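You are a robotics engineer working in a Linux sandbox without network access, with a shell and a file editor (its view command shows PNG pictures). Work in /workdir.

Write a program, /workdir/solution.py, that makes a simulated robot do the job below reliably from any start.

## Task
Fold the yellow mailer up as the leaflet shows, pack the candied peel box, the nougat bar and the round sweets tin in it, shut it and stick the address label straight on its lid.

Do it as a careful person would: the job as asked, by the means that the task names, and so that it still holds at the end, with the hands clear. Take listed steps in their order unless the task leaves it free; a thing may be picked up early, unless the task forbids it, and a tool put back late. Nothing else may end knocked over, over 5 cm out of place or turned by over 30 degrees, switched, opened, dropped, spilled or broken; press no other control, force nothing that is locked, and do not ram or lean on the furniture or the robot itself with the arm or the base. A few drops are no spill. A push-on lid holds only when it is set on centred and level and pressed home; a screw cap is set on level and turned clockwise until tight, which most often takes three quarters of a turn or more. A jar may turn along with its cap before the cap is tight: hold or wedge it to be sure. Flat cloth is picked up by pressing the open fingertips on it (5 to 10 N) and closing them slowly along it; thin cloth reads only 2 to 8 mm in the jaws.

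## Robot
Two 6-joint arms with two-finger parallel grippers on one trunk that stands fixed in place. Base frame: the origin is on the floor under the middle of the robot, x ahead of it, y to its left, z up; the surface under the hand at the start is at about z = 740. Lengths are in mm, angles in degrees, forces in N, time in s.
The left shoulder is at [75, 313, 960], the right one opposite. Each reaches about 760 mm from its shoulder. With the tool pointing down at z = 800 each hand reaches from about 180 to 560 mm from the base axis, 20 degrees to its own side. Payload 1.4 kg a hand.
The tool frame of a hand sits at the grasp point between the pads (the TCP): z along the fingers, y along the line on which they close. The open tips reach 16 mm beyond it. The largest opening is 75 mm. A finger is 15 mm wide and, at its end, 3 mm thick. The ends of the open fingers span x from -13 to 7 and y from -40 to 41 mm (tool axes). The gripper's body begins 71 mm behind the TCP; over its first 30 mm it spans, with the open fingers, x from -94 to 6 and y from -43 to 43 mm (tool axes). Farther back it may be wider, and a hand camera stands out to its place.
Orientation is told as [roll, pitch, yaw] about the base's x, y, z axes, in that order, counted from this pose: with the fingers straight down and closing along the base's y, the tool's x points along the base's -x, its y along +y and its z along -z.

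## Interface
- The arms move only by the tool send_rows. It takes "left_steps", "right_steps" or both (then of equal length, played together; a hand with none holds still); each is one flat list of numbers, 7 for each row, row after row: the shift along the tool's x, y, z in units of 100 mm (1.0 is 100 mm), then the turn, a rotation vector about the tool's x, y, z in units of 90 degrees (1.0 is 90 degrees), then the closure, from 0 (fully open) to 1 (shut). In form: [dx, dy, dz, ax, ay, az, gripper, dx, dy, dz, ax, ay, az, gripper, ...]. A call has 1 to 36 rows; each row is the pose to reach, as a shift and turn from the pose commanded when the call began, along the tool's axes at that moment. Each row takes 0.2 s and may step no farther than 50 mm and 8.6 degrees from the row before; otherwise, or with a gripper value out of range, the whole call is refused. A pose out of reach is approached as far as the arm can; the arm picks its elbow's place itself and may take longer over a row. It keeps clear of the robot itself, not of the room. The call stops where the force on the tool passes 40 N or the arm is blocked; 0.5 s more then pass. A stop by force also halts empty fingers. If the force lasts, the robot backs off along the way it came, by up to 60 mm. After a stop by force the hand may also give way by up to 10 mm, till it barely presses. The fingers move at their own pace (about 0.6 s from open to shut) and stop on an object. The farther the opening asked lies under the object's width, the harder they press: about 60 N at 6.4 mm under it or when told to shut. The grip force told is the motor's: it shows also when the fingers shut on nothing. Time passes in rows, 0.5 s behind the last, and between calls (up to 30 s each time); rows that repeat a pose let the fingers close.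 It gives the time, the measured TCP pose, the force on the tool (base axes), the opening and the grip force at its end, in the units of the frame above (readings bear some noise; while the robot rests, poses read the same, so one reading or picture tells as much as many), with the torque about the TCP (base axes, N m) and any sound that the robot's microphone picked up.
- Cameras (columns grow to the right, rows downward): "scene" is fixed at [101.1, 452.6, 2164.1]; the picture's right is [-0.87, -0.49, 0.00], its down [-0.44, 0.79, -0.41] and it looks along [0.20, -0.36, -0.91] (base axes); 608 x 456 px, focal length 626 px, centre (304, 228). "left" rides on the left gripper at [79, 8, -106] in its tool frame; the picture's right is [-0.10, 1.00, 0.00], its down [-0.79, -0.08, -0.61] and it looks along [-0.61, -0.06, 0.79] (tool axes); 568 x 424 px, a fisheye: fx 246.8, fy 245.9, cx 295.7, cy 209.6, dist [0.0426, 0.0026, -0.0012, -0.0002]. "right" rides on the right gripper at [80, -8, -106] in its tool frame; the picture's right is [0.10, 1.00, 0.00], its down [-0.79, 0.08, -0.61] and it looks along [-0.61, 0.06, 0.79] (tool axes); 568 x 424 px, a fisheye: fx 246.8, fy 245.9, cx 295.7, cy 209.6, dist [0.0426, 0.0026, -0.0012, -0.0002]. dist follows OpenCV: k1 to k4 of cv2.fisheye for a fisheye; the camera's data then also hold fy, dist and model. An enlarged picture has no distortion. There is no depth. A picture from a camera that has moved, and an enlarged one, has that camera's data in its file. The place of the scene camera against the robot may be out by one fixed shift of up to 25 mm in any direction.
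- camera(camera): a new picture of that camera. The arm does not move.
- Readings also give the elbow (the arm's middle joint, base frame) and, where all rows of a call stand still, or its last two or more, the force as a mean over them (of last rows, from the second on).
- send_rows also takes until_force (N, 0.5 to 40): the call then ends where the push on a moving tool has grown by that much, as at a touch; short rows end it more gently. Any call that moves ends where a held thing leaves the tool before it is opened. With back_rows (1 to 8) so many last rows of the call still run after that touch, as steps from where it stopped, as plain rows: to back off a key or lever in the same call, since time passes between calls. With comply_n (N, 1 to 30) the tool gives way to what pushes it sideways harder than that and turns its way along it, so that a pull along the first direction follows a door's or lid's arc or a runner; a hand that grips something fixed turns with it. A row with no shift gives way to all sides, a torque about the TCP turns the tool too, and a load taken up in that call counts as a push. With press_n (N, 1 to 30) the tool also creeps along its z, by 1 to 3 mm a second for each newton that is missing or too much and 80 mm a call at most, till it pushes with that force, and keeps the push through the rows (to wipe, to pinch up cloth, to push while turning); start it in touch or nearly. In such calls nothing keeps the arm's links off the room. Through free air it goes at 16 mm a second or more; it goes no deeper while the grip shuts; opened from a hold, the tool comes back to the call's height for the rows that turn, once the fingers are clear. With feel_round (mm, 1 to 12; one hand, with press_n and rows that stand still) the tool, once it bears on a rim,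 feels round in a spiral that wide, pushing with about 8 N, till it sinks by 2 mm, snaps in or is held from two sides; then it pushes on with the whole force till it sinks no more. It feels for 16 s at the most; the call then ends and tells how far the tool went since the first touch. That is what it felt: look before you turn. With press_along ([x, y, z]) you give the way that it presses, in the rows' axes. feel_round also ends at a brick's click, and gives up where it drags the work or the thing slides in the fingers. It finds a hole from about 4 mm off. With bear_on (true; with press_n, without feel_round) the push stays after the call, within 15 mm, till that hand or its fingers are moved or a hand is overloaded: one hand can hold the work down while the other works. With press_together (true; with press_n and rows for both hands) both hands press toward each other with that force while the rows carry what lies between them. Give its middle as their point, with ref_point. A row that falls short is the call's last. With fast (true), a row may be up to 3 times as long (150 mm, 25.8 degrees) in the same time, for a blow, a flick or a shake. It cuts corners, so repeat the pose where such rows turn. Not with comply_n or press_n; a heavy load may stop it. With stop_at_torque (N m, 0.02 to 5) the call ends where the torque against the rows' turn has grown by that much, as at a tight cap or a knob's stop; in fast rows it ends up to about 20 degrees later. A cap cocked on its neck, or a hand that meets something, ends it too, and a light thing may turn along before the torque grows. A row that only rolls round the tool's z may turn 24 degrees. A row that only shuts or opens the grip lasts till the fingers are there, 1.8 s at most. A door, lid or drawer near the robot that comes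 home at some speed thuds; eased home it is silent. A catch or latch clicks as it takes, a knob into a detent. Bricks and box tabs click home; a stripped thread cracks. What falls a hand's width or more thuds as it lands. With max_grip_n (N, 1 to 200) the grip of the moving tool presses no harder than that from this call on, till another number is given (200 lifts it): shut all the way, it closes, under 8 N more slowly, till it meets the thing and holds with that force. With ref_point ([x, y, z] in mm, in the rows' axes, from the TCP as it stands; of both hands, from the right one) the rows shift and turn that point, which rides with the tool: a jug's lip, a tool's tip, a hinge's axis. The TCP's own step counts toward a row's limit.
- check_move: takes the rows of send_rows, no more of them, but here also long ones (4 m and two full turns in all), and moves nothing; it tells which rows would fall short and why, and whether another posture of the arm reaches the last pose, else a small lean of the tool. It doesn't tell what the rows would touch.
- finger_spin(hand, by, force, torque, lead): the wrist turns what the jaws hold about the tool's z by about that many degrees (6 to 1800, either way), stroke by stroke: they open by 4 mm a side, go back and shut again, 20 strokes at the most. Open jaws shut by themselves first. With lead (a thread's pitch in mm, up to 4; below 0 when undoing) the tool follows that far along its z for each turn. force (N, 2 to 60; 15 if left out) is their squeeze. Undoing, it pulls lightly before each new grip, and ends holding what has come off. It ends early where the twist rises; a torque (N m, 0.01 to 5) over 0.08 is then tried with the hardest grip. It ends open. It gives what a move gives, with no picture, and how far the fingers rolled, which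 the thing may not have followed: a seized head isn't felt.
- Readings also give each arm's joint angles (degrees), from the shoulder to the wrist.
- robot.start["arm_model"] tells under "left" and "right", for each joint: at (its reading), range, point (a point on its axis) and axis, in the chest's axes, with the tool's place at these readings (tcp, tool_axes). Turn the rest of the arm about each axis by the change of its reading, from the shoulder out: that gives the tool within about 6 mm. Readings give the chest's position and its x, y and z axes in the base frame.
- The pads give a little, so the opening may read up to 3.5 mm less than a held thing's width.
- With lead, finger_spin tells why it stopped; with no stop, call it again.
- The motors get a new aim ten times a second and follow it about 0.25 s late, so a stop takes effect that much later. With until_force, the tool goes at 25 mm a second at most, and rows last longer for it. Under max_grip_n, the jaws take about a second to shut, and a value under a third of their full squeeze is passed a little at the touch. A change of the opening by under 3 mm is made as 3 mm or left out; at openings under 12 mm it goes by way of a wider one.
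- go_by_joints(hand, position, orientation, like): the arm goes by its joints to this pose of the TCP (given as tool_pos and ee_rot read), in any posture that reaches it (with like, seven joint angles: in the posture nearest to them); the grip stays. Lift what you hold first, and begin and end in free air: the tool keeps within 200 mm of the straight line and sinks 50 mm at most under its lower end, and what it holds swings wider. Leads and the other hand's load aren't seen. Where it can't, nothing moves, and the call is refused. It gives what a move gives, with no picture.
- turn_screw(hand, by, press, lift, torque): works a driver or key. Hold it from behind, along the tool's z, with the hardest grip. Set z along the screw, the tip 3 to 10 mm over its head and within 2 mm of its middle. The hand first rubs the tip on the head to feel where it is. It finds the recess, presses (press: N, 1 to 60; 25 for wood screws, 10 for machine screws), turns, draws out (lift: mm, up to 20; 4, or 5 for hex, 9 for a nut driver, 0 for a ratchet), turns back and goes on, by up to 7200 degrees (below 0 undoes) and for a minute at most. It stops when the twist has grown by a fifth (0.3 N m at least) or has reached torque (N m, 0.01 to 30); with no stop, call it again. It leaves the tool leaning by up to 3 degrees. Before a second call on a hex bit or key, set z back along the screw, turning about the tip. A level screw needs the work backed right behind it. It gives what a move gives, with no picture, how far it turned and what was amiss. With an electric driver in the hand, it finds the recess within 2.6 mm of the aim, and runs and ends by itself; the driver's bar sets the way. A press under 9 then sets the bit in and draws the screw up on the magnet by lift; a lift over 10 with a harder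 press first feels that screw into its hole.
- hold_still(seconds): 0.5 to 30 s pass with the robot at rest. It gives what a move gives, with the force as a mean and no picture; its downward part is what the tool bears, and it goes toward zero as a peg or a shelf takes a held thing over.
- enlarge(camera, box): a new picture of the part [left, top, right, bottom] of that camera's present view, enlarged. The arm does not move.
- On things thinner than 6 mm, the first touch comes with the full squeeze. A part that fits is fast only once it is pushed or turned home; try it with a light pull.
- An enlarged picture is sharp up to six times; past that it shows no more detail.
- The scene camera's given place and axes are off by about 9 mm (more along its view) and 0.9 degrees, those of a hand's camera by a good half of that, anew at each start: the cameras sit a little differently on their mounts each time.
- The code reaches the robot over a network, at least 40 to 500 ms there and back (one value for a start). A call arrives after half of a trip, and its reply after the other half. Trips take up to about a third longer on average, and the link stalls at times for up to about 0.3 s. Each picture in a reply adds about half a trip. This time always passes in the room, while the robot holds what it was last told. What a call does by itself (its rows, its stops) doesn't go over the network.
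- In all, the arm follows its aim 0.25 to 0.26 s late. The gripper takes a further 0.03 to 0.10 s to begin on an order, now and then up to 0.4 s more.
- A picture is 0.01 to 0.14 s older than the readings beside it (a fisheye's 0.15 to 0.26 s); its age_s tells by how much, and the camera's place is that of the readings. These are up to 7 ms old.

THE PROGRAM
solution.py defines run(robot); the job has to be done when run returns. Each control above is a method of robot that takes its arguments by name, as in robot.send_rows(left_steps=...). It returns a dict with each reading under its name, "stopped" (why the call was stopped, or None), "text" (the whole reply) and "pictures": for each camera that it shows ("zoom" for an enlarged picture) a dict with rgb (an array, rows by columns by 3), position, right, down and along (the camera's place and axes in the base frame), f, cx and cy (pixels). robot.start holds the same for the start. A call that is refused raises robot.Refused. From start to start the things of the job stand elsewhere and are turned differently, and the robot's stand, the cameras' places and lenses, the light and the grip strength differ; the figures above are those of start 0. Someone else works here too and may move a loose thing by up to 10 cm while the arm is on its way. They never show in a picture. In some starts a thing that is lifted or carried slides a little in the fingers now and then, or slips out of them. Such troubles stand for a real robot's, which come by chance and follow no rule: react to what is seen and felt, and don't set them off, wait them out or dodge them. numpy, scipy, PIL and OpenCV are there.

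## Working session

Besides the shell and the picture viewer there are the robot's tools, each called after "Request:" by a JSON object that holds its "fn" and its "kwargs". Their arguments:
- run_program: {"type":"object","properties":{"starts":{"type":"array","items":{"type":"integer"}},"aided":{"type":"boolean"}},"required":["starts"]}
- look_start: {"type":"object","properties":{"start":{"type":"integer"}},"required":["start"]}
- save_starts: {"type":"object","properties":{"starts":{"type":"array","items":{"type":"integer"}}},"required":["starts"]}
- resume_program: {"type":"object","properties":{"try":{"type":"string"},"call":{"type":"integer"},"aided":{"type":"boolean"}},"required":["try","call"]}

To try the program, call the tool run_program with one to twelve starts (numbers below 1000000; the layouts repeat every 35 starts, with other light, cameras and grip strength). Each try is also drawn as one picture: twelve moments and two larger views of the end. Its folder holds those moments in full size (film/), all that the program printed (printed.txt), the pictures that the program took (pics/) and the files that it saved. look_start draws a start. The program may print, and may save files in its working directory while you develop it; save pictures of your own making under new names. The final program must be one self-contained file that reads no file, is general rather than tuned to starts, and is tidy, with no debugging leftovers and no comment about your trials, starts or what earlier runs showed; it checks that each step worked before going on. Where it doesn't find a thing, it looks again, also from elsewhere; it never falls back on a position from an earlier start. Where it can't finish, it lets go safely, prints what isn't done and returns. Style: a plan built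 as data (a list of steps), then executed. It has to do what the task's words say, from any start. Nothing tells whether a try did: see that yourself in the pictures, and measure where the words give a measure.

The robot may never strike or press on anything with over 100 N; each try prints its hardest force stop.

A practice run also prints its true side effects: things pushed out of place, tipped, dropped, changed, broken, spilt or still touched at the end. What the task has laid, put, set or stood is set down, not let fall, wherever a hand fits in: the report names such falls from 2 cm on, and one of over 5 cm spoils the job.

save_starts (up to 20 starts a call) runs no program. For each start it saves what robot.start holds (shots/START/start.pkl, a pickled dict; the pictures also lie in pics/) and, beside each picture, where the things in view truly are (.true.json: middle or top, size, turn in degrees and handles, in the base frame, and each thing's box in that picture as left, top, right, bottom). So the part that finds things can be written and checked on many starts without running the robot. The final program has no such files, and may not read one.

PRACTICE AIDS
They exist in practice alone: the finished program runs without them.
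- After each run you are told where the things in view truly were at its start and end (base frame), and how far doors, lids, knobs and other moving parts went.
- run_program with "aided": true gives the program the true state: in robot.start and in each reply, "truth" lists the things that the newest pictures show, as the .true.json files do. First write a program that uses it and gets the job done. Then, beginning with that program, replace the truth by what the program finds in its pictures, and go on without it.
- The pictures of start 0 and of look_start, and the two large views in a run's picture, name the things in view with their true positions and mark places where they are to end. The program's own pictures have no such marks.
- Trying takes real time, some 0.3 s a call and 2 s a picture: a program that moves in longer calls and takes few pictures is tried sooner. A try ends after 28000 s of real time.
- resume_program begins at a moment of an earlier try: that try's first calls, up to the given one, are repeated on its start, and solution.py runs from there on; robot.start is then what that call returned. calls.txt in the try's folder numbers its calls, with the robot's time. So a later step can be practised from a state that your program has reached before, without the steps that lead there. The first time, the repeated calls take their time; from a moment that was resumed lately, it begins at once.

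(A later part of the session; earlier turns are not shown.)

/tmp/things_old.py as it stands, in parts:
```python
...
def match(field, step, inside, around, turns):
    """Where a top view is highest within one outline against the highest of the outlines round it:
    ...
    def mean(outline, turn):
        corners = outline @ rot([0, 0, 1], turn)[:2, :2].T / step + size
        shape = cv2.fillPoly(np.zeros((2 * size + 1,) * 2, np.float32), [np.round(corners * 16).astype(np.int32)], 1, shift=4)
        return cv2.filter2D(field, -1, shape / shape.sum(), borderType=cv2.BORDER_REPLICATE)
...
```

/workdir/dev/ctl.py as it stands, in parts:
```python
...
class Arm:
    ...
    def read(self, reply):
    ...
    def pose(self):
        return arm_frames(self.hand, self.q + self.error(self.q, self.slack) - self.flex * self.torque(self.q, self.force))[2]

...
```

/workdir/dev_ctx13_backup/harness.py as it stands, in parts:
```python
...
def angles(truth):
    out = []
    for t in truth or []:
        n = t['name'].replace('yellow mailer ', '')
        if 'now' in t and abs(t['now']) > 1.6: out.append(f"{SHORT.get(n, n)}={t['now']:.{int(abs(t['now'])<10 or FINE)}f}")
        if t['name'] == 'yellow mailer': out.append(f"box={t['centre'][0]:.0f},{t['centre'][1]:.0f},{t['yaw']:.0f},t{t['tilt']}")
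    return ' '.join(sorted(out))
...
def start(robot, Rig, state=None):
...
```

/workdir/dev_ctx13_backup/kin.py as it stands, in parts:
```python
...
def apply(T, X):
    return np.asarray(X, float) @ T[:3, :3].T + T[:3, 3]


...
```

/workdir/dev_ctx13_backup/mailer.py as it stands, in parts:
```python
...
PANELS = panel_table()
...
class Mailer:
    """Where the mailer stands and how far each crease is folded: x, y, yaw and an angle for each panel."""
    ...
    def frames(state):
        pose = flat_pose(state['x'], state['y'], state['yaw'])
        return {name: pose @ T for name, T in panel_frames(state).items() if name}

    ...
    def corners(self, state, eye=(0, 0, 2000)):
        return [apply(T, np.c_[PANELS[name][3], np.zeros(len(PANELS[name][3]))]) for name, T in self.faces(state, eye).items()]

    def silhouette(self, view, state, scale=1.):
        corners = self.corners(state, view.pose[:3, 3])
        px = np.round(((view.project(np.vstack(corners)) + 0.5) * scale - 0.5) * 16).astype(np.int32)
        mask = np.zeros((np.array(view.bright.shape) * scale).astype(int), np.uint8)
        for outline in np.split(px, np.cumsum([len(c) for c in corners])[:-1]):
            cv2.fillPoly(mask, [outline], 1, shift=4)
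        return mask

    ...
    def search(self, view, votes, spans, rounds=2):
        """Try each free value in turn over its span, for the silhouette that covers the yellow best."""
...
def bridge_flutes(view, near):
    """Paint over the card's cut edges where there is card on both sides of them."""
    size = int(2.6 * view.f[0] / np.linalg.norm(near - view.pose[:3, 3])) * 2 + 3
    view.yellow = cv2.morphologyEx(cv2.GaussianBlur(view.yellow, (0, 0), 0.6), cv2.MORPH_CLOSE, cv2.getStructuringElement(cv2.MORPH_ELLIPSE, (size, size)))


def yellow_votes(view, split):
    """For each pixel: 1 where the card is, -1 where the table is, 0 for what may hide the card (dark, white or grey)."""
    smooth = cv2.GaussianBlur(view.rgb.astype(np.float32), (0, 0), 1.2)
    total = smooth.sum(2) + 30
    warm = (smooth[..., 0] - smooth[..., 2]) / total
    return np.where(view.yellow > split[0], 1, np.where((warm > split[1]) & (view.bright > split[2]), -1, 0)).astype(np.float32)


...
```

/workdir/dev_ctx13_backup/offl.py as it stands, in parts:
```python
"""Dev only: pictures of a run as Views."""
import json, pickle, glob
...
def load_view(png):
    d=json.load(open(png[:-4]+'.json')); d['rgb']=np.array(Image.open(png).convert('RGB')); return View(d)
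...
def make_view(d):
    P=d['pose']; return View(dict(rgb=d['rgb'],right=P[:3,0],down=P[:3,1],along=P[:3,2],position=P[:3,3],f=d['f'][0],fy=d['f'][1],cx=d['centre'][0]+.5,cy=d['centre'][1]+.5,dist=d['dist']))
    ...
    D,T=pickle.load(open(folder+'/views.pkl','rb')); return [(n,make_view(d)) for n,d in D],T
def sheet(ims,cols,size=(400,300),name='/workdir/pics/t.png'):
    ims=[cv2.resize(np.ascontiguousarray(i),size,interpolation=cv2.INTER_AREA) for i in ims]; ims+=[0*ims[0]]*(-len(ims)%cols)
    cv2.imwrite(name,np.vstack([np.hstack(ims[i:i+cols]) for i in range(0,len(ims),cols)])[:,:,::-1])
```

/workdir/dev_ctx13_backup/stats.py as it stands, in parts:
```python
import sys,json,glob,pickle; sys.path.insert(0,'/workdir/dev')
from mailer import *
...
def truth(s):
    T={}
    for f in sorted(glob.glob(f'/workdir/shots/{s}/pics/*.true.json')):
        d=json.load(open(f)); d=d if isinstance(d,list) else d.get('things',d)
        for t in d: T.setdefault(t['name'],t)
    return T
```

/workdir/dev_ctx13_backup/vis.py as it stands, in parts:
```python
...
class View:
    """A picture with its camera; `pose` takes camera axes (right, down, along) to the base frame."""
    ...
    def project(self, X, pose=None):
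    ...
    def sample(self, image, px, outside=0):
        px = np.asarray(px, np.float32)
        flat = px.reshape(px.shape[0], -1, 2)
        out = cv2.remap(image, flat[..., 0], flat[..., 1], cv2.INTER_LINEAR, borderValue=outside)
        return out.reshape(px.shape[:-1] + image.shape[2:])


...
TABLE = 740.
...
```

```bash
cd /workdir; cat dev/offl.py dev/stats.py; cat > /tmp/tops.py <<'EOF'
import sys; sys.path.insert(0,'/workdir/dev')
from vis import *
from stats import truth
import pickle
ims=[]
for s in range(20):
    st=pickle.load(open(f'/workdir/shots/{s}/start.pkl','rb')); v=View(st['pictures']['scene'])
    xs=np.arange(560,60,-4.); ys=np.arange(600,-600,-4.)
    P=np.array([[(x,y,740) for y in ys] for x in xs]); px=v.project(P.reshape(-1,3)).reshape(len(xs),len(ys),2).astype(np.float32)
    im=cv2.remap(np.ascontiguousarray(v.rgb[:,:,::-1]),px[...,0],px[...,1],cv2.INTER_LINEAR)
    for x in (200,300): cv2.line(im,(0,int((560-x)/4)),(12,int((560-x)/4)),(0,0,255),1); cv2.line(im,(288,int((560-x)/4)),(300,int((560-x)/4)),(0,0,255),1)
    cv2.putText(im,str(s),(3,14),0,.5,(255,0,255),2); ims.append(im)
cv2.imwrite('/workdir/pics/t.png',np.vstack([np.hstack(ims[i:i+4]) for i in range(0,20,4)]))
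EOF
python3 /tmp/tops.py
```

```text
"""Dev only: pictures of a run as Views."""
import json, pickle, glob
from PIL import Image
from mailer import *
def load_view(png):
    d=json.load(open(png[:-4]+'.json')); d['rgb']=np.array(Image.open(png).convert('RGB')); return View(d)
def load_rig(run,n): return pickle.load(open(glob.glob(f'/workdir/runs/{run}*/state_{n}.pkl')[0],'rb'))
def make_view(d):
    P=d['pose']; return View(dict(rgb=d['rgb'],right=P[:3,0],down=P[:3,1],along=P[:3,2],position=P[:3,3],f=d['f'][0],fy=d['f'][1],cx=d['centre'][0]+.5,cy=d['centre'][1]+.5,dist=d['dist']))
def load_views(folder):
    D,T=pickle.load(open(folder+'/views.pkl','rb')); return [(n,make_view(d)) for n,d in D],T
def sheet(ims,cols,size=(400,300),name='/workdir/pics/t.png'):
    ims=[cv2.resize(np.ascontiguousarray(i),size,interpolation=cv2.INTER_AREA) for i in ims]; ims+=[0*ims[0]]*(-len(ims)%cols)
    cv2.imwrite(name,np.vstack([np.hstack(ims[i:i+cols]) for i in range(0,len(ims),cols)])[:,:,::-1])
import sys,json,glob,pickle; sys.path.insert(0,'/workdir/dev')
from mailer import *
np.set_printoptions(suppress=True,precision=0,linewidth=200)
def truth(s):
    T={}
    for f in sorted(glob.glob(f'/workdir/shots/{s}/pics/*.true.json')):
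        d=json.load(open(f)); d=d if isinstance(d,list) else d.get('things',d)
        for t in d: T.setdefault(t['name'],t)
    return T
```

View /workdir/pics/t.png

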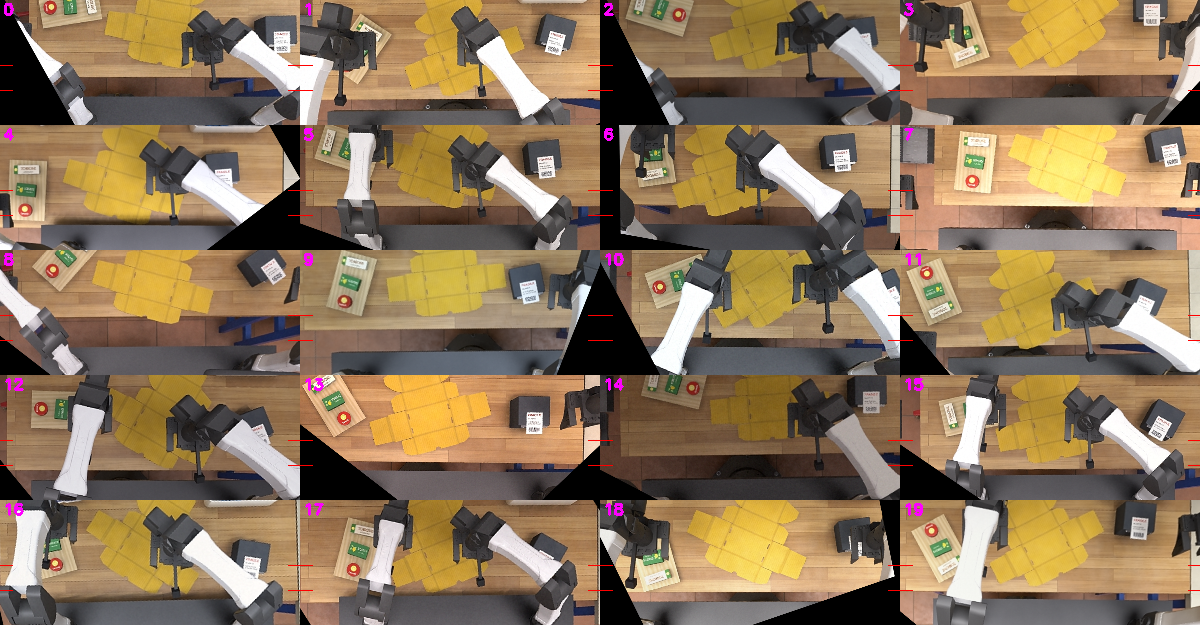

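```bash
cd /workdir; cat dev/mailer.py
```

```text
from ctl import *


def rectangle(u0, u1, v0, v1):
    return np.array([(u0, v0), (u1, v0), (u1, v1), (u0, v1)], float)


def panel_table():
    """Each panel's parent, a point on its crease, the crease's axis and its outline, all as the blank lies flat."""
    ear = np.array([(84.9, 56.5), (130.5, 56.5), (134.4, 60.5), (134.4, 108.5), (109.5, 122.8), (84.9, 124.5)])
    wing = np.array([(76.6, 129), (88, 130.5), (99, 135), (110, 142), (125, 156), (140, 173), (140, 201.5), (76.6, 223.5)])
    tuck = np.array([(-71.8, 229.6), (71.8, 229.6), (71.8, 274), (69, 286), (61, 293.5), (49, 296), (-49, 296), (-61, 293.5), (-69, 286), (-71.8, 274)])
    table = {'base': (None, (0, 54), (-1, 0, 0), rectangle(-88.3, 88.3, -54, 54)),
             'F': ('base', (0, -54), (-1, 0, 0), np.array([(-84.9, -126.3), (-11, -126.3), (0, -115.5), (11, -126.3), (84.9, -126.3), (84.9, -54), (-84.9, -54)])),
             'B': ('base', (0, 54), (1, 0, 0), rectangle(-84.9, 84.9, 54, 127)),
             'lid': ('B', (0, 127), (1, 0, 0), rectangle(-76.6, 76.6, 127, 229.6)),
             'tuck': ('lid', (0, 229.6), (1, 0, 0), tuck)}
    for s, n in ((1, 'r'), (-1, 'l')):
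        for name, parent, u, outline in [('fe', 'F', 84.9, ear * [1, -1]), ('be', 'B', 84.9, ear), ('W', 'lid', 76.6, wing),
                                         ('O', 'base', 88.3, rectangle(88.3, 161.3, -54.8, 54.8)),
                                         ('T', n + 'O', 161.3, rectangle(161.3, 168.2, -51, 51)),
                                         ('I', n + 'T', 168.2, np.array([(168.2, -51), (238, -48), (238, 48), (168.2, 51)]))]:
            table[n + name] = (parent, (s * u, 0), (0, -s, 0), outline * [s, 1])
    return table


PANELS = panel_table()


def panel_frames(angles):
    """For each panel, the motion that takes it from the flat blank to its folded place."""
    frames = {None: np.eye(4)}
    for name, (parent, point, axis, _) in PANELS.items():
        R = cv2.Rodrigues(np.radians(angles.get(name, 0.)) * np.array(axis, float))[0]
        point = np.array([*point, CARD / 2])
        frames[name] = frames[parent] @ rigid(R, point - R @ point)
    return frames


def rim_samples():
    out = {}
    for name, (_, _, _, outline) in PANELS.items():
        if cv2.contourArea(outline.astype(np.float32), True) < 0:
            outline = outline[::-1]
        p, n, _ = edge_samples(outline, 5., 6.5) if name[1:] != 'T' else (np.zeros((0, 2)),) * 3
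        keep = ~((np.abs(p[:, 0]) > 237) & (np.abs(np.abs(p[:, 1]) - 28) < 13))
        out[name] = np.c_[p, np.zeros(len(p))][keep], np.c_[-n[:, 1], n[:, 0], np.zeros(len(p))][keep]
    return out


RIMS = rim_samples()


class Mailer:
    """Where the mailer stands and how far each crease is folded: x, y, yaw and an angle for each panel."""

    def __init__(self, pose):
        self.state = {}
        self.pose = pose

    @property
    def pose(self):
        return flat_pose(self.state['x'], self.state['y'], self.state['yaw'])

    @pose.setter
    def pose(self, T):
        self.state.update(x=T[0, 3], y=T[1, 3], yaw=untwist(T)[5])

    @staticmethod
    def frames(state):
        pose = flat_pose(state['x'], state['y'], state['yaw'])
        return {name: pose @ T for name, T in panel_frames(state).items() if name}

    def faces(self, state, eye):
        """Each panel's frame, on that face of the card which is turned toward the eye."""
        return {name: T @ rigid(p=[0, 0, 0.3 + (CARD - 0.6) * (T[:3, 2] @ (eye - T[:3, 3]) > 0)]) for name, T in self.frames(state).items()}

    def corners(self, state, eye=(0, 0, 2000)):
        return [apply(T, np.c_[PANELS[name][3], np.zeros(len(PANELS[name][3]))]) for name, T in self.faces(state, eye).items()]

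    def silhouette(self, view, state, scale=1.):
        corners = self.corners(state, view.pose[:3, 3])
        px = np.round(((view.project(np.vstack(corners)) + 0.5) * scale - 0.5) * 16).astype(np.int32)
        mask = np.zeros((np.array(view.bright.shape) * scale).astype(int), np.uint8)
        for outline in np.split(px, np.cumsum([len(c) for c in corners])[:-1]):
            cv2.fillPoly(mask, [outline], 1, shift=4)
        return mask

    def rim(self, state, eye):
        frames = self.faces(state, eye)
        return (np.vstack([apply(frames[name], p) for name, (p, _) in RIMS.items()]),
                np.vstack([d @ frames[name][:3, :3].T for name, (_, d) in RIMS.items()]))

    def search(self, view, votes, spans, rounds=2):
        """Try each free value in turn over its span, for the silhouette that covers the yellow best."""
        small = cv2.resize(votes, None, fx=0.5, fy=0.5, interpolation=cv2.INTER_AREA)
        start = dict(self.state)
        for k in range(rounds):
            for name, span in spans.items():
                values = self.state.get(name, 0.) + np.linspace(-span, span, 13) / (1 + 2 * k)
                scores = [np.sum(small[:m.shape[0], :m.shape[1]] * m) - 6 * ((x - start.get(name, 0.)) / span) ** 2 for x in values
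                          for m in [self.silhouette(view, {**self.state, name: x}, 0.5)]]
                self.state[name] = values[np.argmax(scores)]

    def refine(self, view, votes, spans, reaches=(8, 4, 2)):
        """Lay the silhouette's rim on the yellow's edges; tells how many of its points in sight were met, and of how many."""
        names, start, eye = list(spans), dict(self.state), view.pose[:3, 3]
        usual, spread = np.array([start.get(n, 0.) for n in names]), np.array([spans[n] for n in names], float)
        for reach in reaches:
            X, D = self.rim(self.state, eye)
            px = view.project(X)
            along = view.project(X + D) - px
            n = np.c_[along[:, 1], -along[:, 0]] / (np.linalg.norm(along, axis=1, keepdims=True) + 1e-9)
            mask = self.silhouette(view, self.state).astype(np.float32)
            cover = view.sample(mask, px[:, None] + np.array([-7, -3, 3, 7])[None, :, None] * n[:, None])
            side = cover[:, :2].mean(1) - cover[:, 2:].mean(1)
            n *= np.sign(side)[:, None]
            ts = np.arange(-reach - 3, reach + 3.01, 0.5)
            line = px[:, None] + ts[None, :, None] * n[:, None]
            y, known = view.sample(view.yellow, line), view.sample(votes, line) != 0
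            drop = y[:, 4:-8] - y[:, 8:-4]
            k = np.argmax(drop, 1).clip(1, drop.shape[1] - 2)
            a, b, c = (drop[np.arange(len(k)), k + i] for i in (-1, 0, 1))
            edge = px + (ts[k + 6] + 0.5 * np.clip((a - c) / (2 * np.minimum(a - 2 * b + c, -1e-6)), -1, 1))[:, None] * n
            sight = (np.abs(side) > 0.9) & known[:, 0] & known[:, -1]
            ok = sight & (b > 0.12) & (b >= np.maximum(a, c))

            def errors(x):
                at = view.project(self.rim({**start, **dict(zip(names, usual + spread * x))}, eye)[0][ok])
                return np.r_[np.sum((at - edge[ok]) * n[ok], 1), x * 0.7]
            now = (np.array([self.state.get(n, 0.) for n in names]) - usual) / spread
            fit = least_squares(lambda x: errors(x.clip(-1.4, 1.4)), now.clip(-1.3, 1.3), loss='cauchy', f_scale=reach / 3, max_nfev=5)
            self.state.update(zip(names, usual + spread * fit.x.clip(-1.4, 1.4)))
        return int(np.sum(np.abs(fit.fun[:ok.sum()]) < 1.2)), int(sight.sum())


def bridge_flutes(view, near):
    """Paint over the card's cut edges where there is card on both sides of them."""
    size = int(2.6 * view.f[0] / np.linalg.norm(near - view.pose[:3, 3])) * 2 + 3
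    view.yellow = cv2.morphologyEx(cv2.GaussianBlur(view.yellow, (0, 0), 0.6), cv2.MORPH_CLOSE, cv2.getStructuringElement(cv2.MORPH_ELLIPSE, (size, size)))


def yellow_votes(view, split):
    """For each pixel: 1 where the card is, -1 where the table is, 0 for what may hide the card (dark, white or grey)."""
    smooth = cv2.GaussianBlur(view.rgb.astype(np.float32), (0, 0), 1.2)
    total = smooth.sum(2) + 30
    warm = (smooth[..., 0] - smooth[..., 2]) / total
    return np.where(view.yellow > split[0], 1, np.where((warm > split[1]) & (view.bright > split[2]), -1, 0)).astype(np.float32)


def colour_split(view, mailer):
    """Limits between the card, the table and the robot, from a picture in which the mailer's place is known."""
    mask = mailer.silhouette(view, mailer.state)
    inside = cv2.erode(mask, np.ones((7, 7))) > 0
    around = (cv2.dilate(mask, np.ones((31, 31))) > 0) & (cv2.dilate(mask, np.ones((9, 9))) == 0)
    r, g, b = np.median(view.rgb[around].astype(float), 0)
    return (np.median(view.yellow[inside]) + np.median(view.yellow[around])) / 2, 0.62 * (r - b) / (r + g + b + 30), 0.35 * r


def locate(rig, reach, spans):
    """Look for the mailer within `reach` of where it was; tells which share of its outline was met."""
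    box = rig.mailer
    view = rig.zoom(np.vstack(box.corners(box.state)), 6 + 0.45 * reach)
    bridge_flutes(view, box.pose[:3, 3])
    votes = yellow_votes(view, rig.split)
    spans = {'x': reach, 'y': reach, 'yaw': 5 + reach / 4.5, **spans}
    box.search(view, votes, spans)
    met, seen = box.refine(view, votes, spans)
    rig.view = view
    return met / max(seen, 60)
```

```bash
cd /workdir; cat > ears.py <<'EOF'
import re,glob,sys,numpy as np
for f in sorted(sum([glob.glob(f'runs/{p}*/log.txt') for p in sys.argv[1:]],[])):
    L=open(f).read().split('\n'); out=[]; cur=None
    for l in L:
        m=re.match(r'\d+ bend (40|80|120|158) F ([\d.]+) ([lr]):\(([-\d,]+)\) e\(([-\d,]+)\)',l)
        if not m: continue
        a=int(m[1]); side=1 if m[3]=='r' else -1; p=np.array(eval(m[4])); e=np.array(eval(m[5])); end=np.sign((p-e)[1])
        name=m[3]+('b' if end>0 else 'f')+'e'; t=re.search(name+r'=([-\d.]+)',l)
        c,s=np.cos(np.radians(a)),np.sin(np.radians(a)); lead=e[:2]@[-side*s,-end*c]; rad=e[:2]@[side*c,-end*s]
        if a==40 and cur!=name: out.append(f'\n   {name}' if name=='rfe' else f' | {name}'); cur=name
        if a in(40,80,158): out.append(f'{lead:.0f}/{rad:.0f}:{float(t[1]) if t else 0:.0f}')
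        if a==158: cur=None
    print(f[5:-8].replace('start',''),' '.join(out).replace('\n  ',' |'))
EOF
python3 ears.py 069 071; grep SEE runs/071_start3/log.txt | sed 's/ [FBlr][A-Za-z]*=[-0-9.]*//g' | cut -c1-60 | head -14 | paste - -
```

```text
069_0  | lfe 4/-2:44 2/-1:74 3/4:162  | lbe 5/6:46 2/5:78 3/-0:149  | rfe -2/-3:38 2/-2:71 -0/-1:163  | rbe 2/1:42 2/1:78 0/0:162
069_1  | lfe 4/-10:48 7/-5:89 11/9:170  | lbe 6/4:46 3/5:81 1/-1:144  | rfe 0/-4:43 3/1:76 2/2:163  | rbe 2/1:38 1/-0:76 -1/-1:162
069_12  | lfe 9/-9:59 13/-4:97 15/10:167  | lbe 3/7:39 0/6:74 0/-4:142  | rfe 2/-4:47 3/-2:80 2/1:163  | rbe 8/6:50 4/7:84 -4/3:158
069_3  | lfe 4/-12:56 12/-6:102 18/9:172  | lbe 6/5:45 2/6:81 -2/-1:150  | rfe 1/-2:42 2/-2:71 0/-2:164  | rbe 7/11:42 1/3:76 -3/-2:155
069_4 
069_5  | lfe 2/-4:40 4/-5:75 9/3:168  | lbe 5/4:41 2/4:78 1/-2:145  | rfe 1/-4:43 3/-2:76 0/3:163  | rbe 2/1:42 1/-1:79 1/-1:163
069_6  | lfe 2/-4:41 3/-7:75 8/3:171  | lbe 4/5:42 2/4:78 1/-1:155  | rfe 1/-3:46 3/-2:77 1/2:163  | rbe 2/3:43 1/2:80 -0/-1:165
069_9  | lfe 1/-8:43 5/-17:76 14/8:172  | lbe 7/4:44 2/7:79 -1/-1:147  | rfe 0/-4:41 3/-2:74 1/2:164  | rbe 7/4:46 3/6:80 -5/-4:152
071_1  | lfe 4/-8:48 10/1:93 7/7:164  | lbe 1/3:40 2/2:81 3/-0:147  | rfe -3/-5:34 0/-4:67 1/-0:163  | rbe 2/1:38 1/-0:74 1/-0:166
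071_10  | lfe 4/-8:48 10/-4:94 11/9:172  | lbe 6/7:48 3/7:81 2/0:151  | rfe 1/-2:40 0/-4:68 -1/0:163  | rbe 9/11:43 -0/4:75 -3/-1:154
071_11  | lfe -0/-13:45 6/-36:43 21/-15:43  | lbe 13/3:0 8/6:0 6/-1:0
071_13  | lfe 1/-2:38 1/-5:69 8/0:169  | lbe 3/-2:38 2/-1:78 6/-3:149  | rfe 1/-7:44 2/-3:78 1/2:164  | rbe 2/3:45 2/4:82 -2/-1:162
071_14  | lfe 4/-8:46 5/-7:81 12/7:171  | lbe 3/5:45 2/3:80 5/-2:151  | rfe 2/-12:52 7/-7:88 4/6:164  | rbe 5/3:44 2/5:80 -3/0:166
071_17  | lfe -2/-3:32 -2/-20:41 8/-22:40  | lbe 16/-1:0 15/6:0 7/8:0
071_3  | lfe 6/-16:64 16/-8:106 21/10:172  | lbe 4/2:40 2/3:81 4/-1:161  | rfe 1/-2:38 2/-4:68 -2/-0:162  | rbe 9/8:13 4/5:12 6/-3:-11
071_4  | lfe 5/-15:59 17/-10:106 22/14:172  | lbe 3/-0:37 3/0:74 2/-1:141
071_7  | lfe 8/-11:55 8/-6:91 14/11:172  | lbe 3/3:43 1/-0:78 5/-3:145  | rfe 2/-2:41 1/-1:70 -1/-1:164  | rbe 10/8:48 3/7:80 -4/-2:151
071_8 
47 SEE 0.86 x=434 y=-36 yaw=-56 | box=444,-46,-58,t0	55 SEE 0.90 x=354 y=-7 yaw=-87 | box=365,-14,-88,t0
66 SEE 0.86 x=354 y=-7 yaw=-87 | box=365,-14,-88,t0	67 SEE 0.86 x=354 y=-7 yaw=-87 | box=365,-14,-88,t0
80 SEE 0.84 x=354 y=-9 yaw=-87 | box=365,-17,-88,t0	81 SEE 0.83 x=354 y=-9 yaw=-87 | box=365,-17,-88,t0
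94 SEE 0.85 x=355 y=-10 yaw=-87 | box=365,-17,-88,t0	95 SEE 0.84 x=355 y=-10 yaw=-87 | box=365,-17,-88,t0
107 SEE 0.81 x=354 y=-10 yaw=-87 base=15 | box=366,-17,-88,t	111 SEE 0.80 x=353 y=-10 yaw=-87 | box=364,-17,-88,t0
123 SEE 0.83 x=353 y=-10 yaw=-87 | box=364,-17,-88,t0	130 SEE 0.81 x=403 y=-7 yaw=-87 | box=414,-16,-89,t0
145 SEE 0.59 x=409 y=-6 yaw=-87 | box=414,-16,-89,t0	174 SEE 0.88 x=405 y=-7 yaw=-88 | box=415,-16,-89,t0
```

```bash
cd /workdir; cat > /tmp/v1.py <<'EOF'
import sys; sys.path.insert(0,'/workdir/dev')
from offl import *
ims=[]
for f,c,h in [('071_start11/see_0185',(-90,0,40),85),('071_start3/see_0174',(-90,0,40),85),('071_start3/see_0246',(90,0,40),85),('071_start17/see_0237',(-90,0,40),85),('071_start14/see_0442',(0,30,90),130),('071_start14/see_0442',(0,30,90),130)]:
    d,s,sp,split,tr=pickle.load(open(f'runs/{f}.pkl','rb')); v=make_view(d); m=Mailer(np.eye(4)); m.state=s
    p=v.project(apply(m.pose,[c]))[0]; r=h*v.f[0]/np.linalg.norm(v.pose[:3,3]-m.pose[:3,3]); im=v.rgb
    if len(ims)==5:
        bridge_flutes(v,m.pose[:3,3]); vo=yellow_votes(v,split); im=np.dstack([(vo+1)*127]*3).astype(np.uint8)
        for k in m.corners(s,v.pose[:3,3]): cv2.polylines(im,[np.round(v.project(k)).astype(np.int32)],True,(255,0,0),1)
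    ims.append(cv2.getRectSubPix(np.ascontiguousarray(im),(int(2*r),int(2*r)),tuple(map(float,p))))
sheet(ims,3,(330,330))
EOF
python3 /tmp/v1.py
```

```text
(no output)
```

View /workdir/pics/t.png

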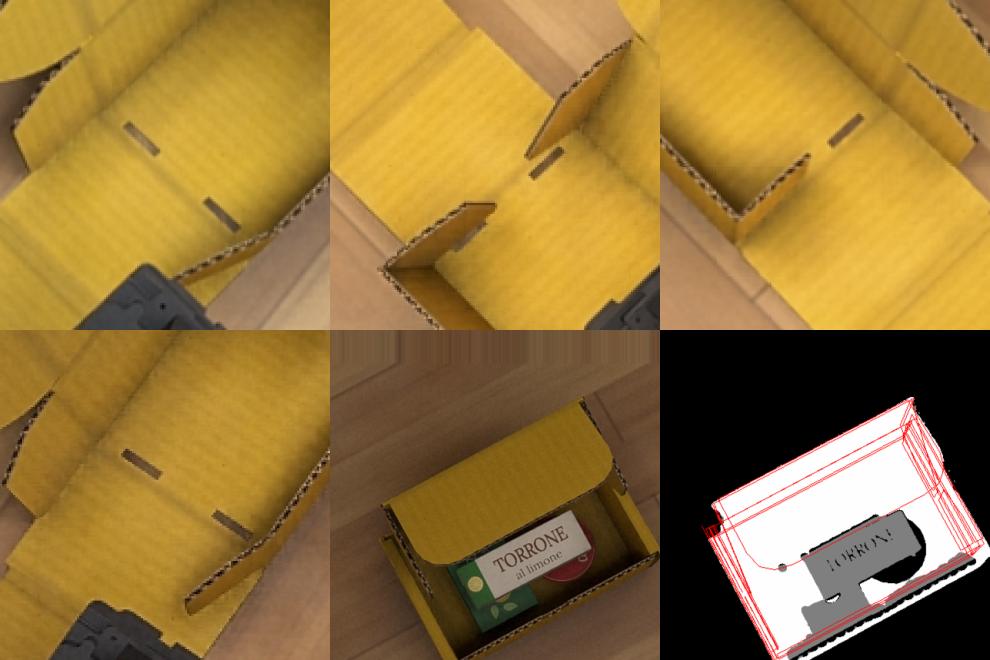

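```bash
cd /workdir; cat > /tmp/v2.py <<'EOF'
import sys; sys.path.insert(0,'/workdir/dev')
from offl import *
from harness import angles
import re
def thin_lines(view, width):
    size = int(width * view.f[0] / (view.pose[2, 3] - TABLE)) * 2 + 3
    return cv2.morphologyEx(view.yellow, cv2.MORPH_BLACKHAT, np.ones((size, size)))
def ear_angle(view,state,name):
    wall,outline=PANELS[name][0],PANELS[name][3]
    pts=np.vstack([np.linspace(outline[5],outline[4],9)[2:],np.linspace(outline[4],outline[3],9)[1:]]); pts=np.c_[pts,np.full(len(pts),CARD/2)]
    lines=np.minimum(cv2.GaussianBlur(thin_lines(view,2.6),(0,0),1.2),0.3)
    shifts=np.array([(x,y,0) for x in(-2,0,2) for y in(-2,0,2)])
    S={}
    for a in range(-8,125,4):
        S[a]=max((view.sample(lines,view.project(apply(Mailer.frames({**state,wall:w,name:a})[name],pts)+shifts[:,None])).mean(1).max(),w) for w in range(52,95,3))
    lo=max((S[a],a) for a in S if a<45); hi=max((S[a],a) for a in S if a>60)
    return f'{name} {lo[1]}:{lo[0][0]*100:.0f} {hi[1]}:{hi[0][0]*100:.0f}'
for f in sorted(glob.glob('runs/0[67][91]*/see_*.pkl')):
    d,s,sp,split,tr=pickle.load(open(f,'rb'))
    es=[k for k in sp if k[1:] in('fe','be')]
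    if not es: continue
    v=make_view(d); t=angles(tr)
    print(f[5:-13].replace('start',''),' | '.join(ear_angle(v,s,k)+f" ({(re.search(k+'=([-0-9]+)',t) or [0,'-'])[1]})" for k in es),end='\n' if es[0][0]=='r' else '   ')
print()
R=[]
for f in sorted(glob.glob('runs/0[67][91]*/see_*.pkl')):
    d,s,sp,split,tr=pickle.load(open(f,'rb')); v=make_view(d); m=Mailer(np.eye(4)); m.state=s; bridge_flutes(v,m.pose[:3,3]); vo=yellow_votes(v,split); k=m.silhouette(v,s)>0
    R.append((round(np.sum(k&(vo>0))/max(np.sum((k&(vo<0))|(vo>0)),0.4*k.sum()),2),f[5:-4].replace('start','').replace('/see','')))
print(len(R),sorted(R)[:14])
EOF
python3 /tmp/v2.py | sed 's/np.float64//g'
```

```text
061_1 lfe 28:3 100:10 (-) | lbe 44:2 92:18 (-)   061_2 lfe 44:4 96:22 (94) | lbe 44:3 80:19 (86)   061_2 rfe 0:1 92:24 (93) | rbe -8:2 92:22 (-)
061_4 lfe 20:6 100:10 (-) | lbe 44:2 84:10 (82)   061_9 lfe 44:3 88:16 (87) | lbe 0:1 104:11 (88)   069_0 lfe 44:3 92:24 (91) | lbe 44:4 84:20 (84)   069_0 rfe -4:2 92:26 (92) | rbe -8:3 96:23 (-)
069_1 lfe 0:1 96:19 (97) | lbe 44:3 84:10 (-)   069_1 rfe -4:2 92:22 (93) | rbe -8:5 92:24 (-)
069_12 lfe 44:4 96:26 (95) | lbe 44:6 80:24 (-)   069_12 rfe 0:4 96:28 (93) | rbe -8:3 92:25 (-)
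069_3 lfe 0:1 96:17 (97) | lbe 44:2 92:9 (-)   069_3 rfe 4:1 92:20 (93) | rbe -8:3 88:21 (-)
069_5 lfe -8:1 96:23 (95) | lbe 40:1 84:11 (-)   069_5 rfe 0:2 92:29 (93) | rbe -8:4 96:23 (-)
069_6 lfe 0:1 96:27 (97) | lbe 44:1 96:15 (88)   069_6 rfe 0:4 92:25 (93) | rbe -8:1 96:19 (-)
069_9 lfe -8:1 100:16 (99) | lbe 44:1 96:8 (-)   069_9 rfe -4:2 92:20 (94) | rbe 44:4 84:20 (-)
071_1 lfe 0:1 92:21 (94) | lbe 44:3 88:12 (-)   071_1 rfe 0:2 92:24 (93) | rbe -8:5 96:26 (-)
071_10 lfe 44:4 96:26 (98) | lbe 44:4 84:24 (-)   071_10 rfe 0:2 92:27 (92) | rbe -8:3 88:23 (-)
071_11 lfe 20:21 76:10 (-) | lbe -8:10 80:8 (-)   071_13 lfe 44:3 96:28 (96) | lbe 44:3 88:17 (84)   071_13 rfe 0:2 92:28 (93) | rbe -8:2 92:24 (-)
071_14 lfe -4:4 100:23 (98) | lbe 28:3 88:19 (86)   071_14 rfe 0:4 92:28 (94) | rbe -8:5 96:27 (-)
071_17 lfe 20:23 80:12 (-) | lbe 0:9 88:9 (-)   071_3 lfe 0:1 100:16 (98) | lbe 44:1 104:11 (-)   071_3 rfe 0:1 92:19 (92) | rbe -8:14 88:9 (-)
071_4 lfe 0:1 100:17 (98) | lbe 44:3 84:9 (-)   071_7 lfe 44:1 100:14 (99) | lbe 44:2 88:11 (-)   071_7 rfe 0:1 92:27 (94) | rbe -8:5 88:26 (-)

553 [((0.23), '071_8_0110'), ((0.43), '071_8_0114'), ((0.47), '071_8_0112'), ((0.8), '069_1_0490'), ((0.81), '069_1_0468'), ((0.87), '069_3_0484'), ((0.88), '069_12_0361'), ((0.88), '071_17_0229'), ((0.89), '061_9_0210'), ((0.89), '069_12_0377'), ((0.89), '069_1_0345'), ((0.89), '069_1_0364'), ((0.89), '069_3_0463'), ((0.89), '069_9_0204')]
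```

```bash
cd /workdir; sed -n '/^class View/,/^def edge_samples/p' dev/vis.py | head -48; cat > /tmp/v3.py <<'EOF'
import sys; sys.path.insert(0,'/workdir/dev')
from offl import *
from stats import truth
def table_edge(view, x, y, show=False):
    xs = np.arange(x - 215, x - 70, 2)
    px = view.project([[(a, b, TABLE) for b in y + np.arange(-340, 341, 8)] for a in xs])
    colours = np.log(np.dstack([view.sample(view.rgb[..., k].astype(np.float32), px) for k in range(3)]) + 10)
    steps = np.median(colours[4:] - colours[:-4], 1)
    k=np.argmax(steps[:,1]); 
    peaks=[f'{xs[i+2]:.0f}:{steps[i,0]:.2f},{steps[i,1]:.2f}' for i in range(1,len(steps)-1) if steps[i,1]>0.07 and steps[i,1]==steps[max(i-4,0):i+5,1].max()]
    return peaks
for s in range(20):
    T=truth(s)['yellow mailer']['centre']
    fs=sorted(glob.glob(f'runs/0[67][91]_start{s}/pics/*scene.png')); fs=[f for f in fs if 0<int(f.split('/')[-1][:3])<8]
    v=load_view(fs[-1]) if fs else View(pickle.load(open(f'/workdir/shots/{s}/start.pkl','rb'))['pictures']['scene'])
    print(s,'P' if fs else '-',int(T[0]),*table_edge(v,T[0],T[1]))
EOF
python3 /tmp/v3.py
```

```text
class View:
    """A picture with its camera; `pose` takes camera axes (right, down, along) to the base frame."""

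    def __init__(self, picture):
        self.rgb = picture['rgb']
        R = Rot.from_matrix(np.array([picture['right'], picture['down'], picture['along']]).T).as_matrix()
        self.told = rigid(R, picture['position'])
        self.pose = self.told.copy()
        self.f = np.array([picture['f'], picture.get('fy', picture['f'])])
        self.centre = np.array([picture['cx'], picture['cy']]) - 0.5
        self.dist = picture.get('dist')
        smooth = cv2.GaussianBlur(self.rgb.astype(np.float32), (0, 0), 0.7)
        r, g, b = smooth[..., 0], smooth[..., 1], smooth[..., 2]
        self.bright = np.maximum(r, g)
        self.yellow = (g - b) / (r + g + b + 30) * 3

    def project(self, X, pose=None):
        pose = self.pose if pose is None else pose
        c = (np.asarray(X, float) - pose[:3, 3]) @ pose[:3, :3]
        if self.dist is None:
            return c[..., :2] / c[..., 2:] * self.f + self.centre
        r = np.hypot(c[..., 0], c[..., 1]) + 1e-9
        t = np.minimum(np.arctan2(r, c[..., 2]), 1.6)
        k = self.dist
        d = t * (1 + t ** 2 * (k[0] + t ** 2 * (k[1] + t ** 2 * (k[2] + t ** 2 * k[3]))))
        return c[..., :2] * (d / r)[..., None] * self.f + self.centre

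    def sample(self, image, px, outside=0):
        px = np.asarray(px, np.float32)
        flat = px.reshape(px.shape[0], -1, 2)
        out = cv2.remap(image, flat[..., 0], flat[..., 1], cv2.INTER_LINEAR, borderValue=outside)
        return out.reshape(px.shape[:-1] + image.shape[2:])


HALF = [(0, -115.5), (7.5, -118.5), (11, -126.3), (84.9, -126.3), (84.9, -124.5), (109.5, -122.5), (134.4, -108.5), (134.4, -60.5),
        (130.5, -56.5), (86, -56.5), (86, -54.5), (93, -54.8), (161.3, -54.8), (161.3, -51), (237.9, -48), (237.9, 48), (161.3, 51),
        (161.3, 54.8), (93, 54.8), (86, 54.5), (86, 56.5), (130.5, 56.5), (134.4, 60.5), (134.4, 108.5), (109.5, 122.8), (84.9, 124.5), (84.9, 126.8),
        (76.6, 126.8), (76.6, 129), (88, 130.5), (99, 135), (110, 142), (125, 156), (140, 173), (140, 201.5), (76.6, 223.5), (76.6, 229.6),
        (71.8, 229.6), (71.8, 274), (70, 284), (65.5, 290.5), (58, 294.8), (49, 296), (0, 296)]
OUTLINE = np.array(HALF + [(-u, v) for u, v in HALF[-2:0:-1]])
BLANK = np.c_[OUTLINE, np.zeros(len(OUTLINE))]


def edge_samples(polygon, step=5., shortest=10.):
0 P 423 254:0.73,0.87
1 P 364 167:0.66,0.78
2 P 426 253:0.70,0.76
3 P 444 259:0.67,0.80
4 P 312 181:0.38,0.41
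5 P 391 240:0.53,0.67
6 P 356 235:0.49,0.54
7 P 415 238:0.58,0.82
8 P 415 282:0.09,0.08 296:0.52,0.66
9 P 435 248:0.64,0.73
10 P 404 211:0.79,0.94 311:0.07,0.07
11 P 340 181:0.47,0.50
12 P 369 180:0.87,1.01
13 P 372 215:0.66,0.81
14 P 435 242:0.63,0.76
15 - 365 184:0.68,0.83
16 - 357 174:0.17,0.20 184:0.18,0.19
17 P 339 192:0.24,0.25 212:0.11,0.11
18 - 387 196:0.50,0.64
19 - 382 193:0.56,0.65
```

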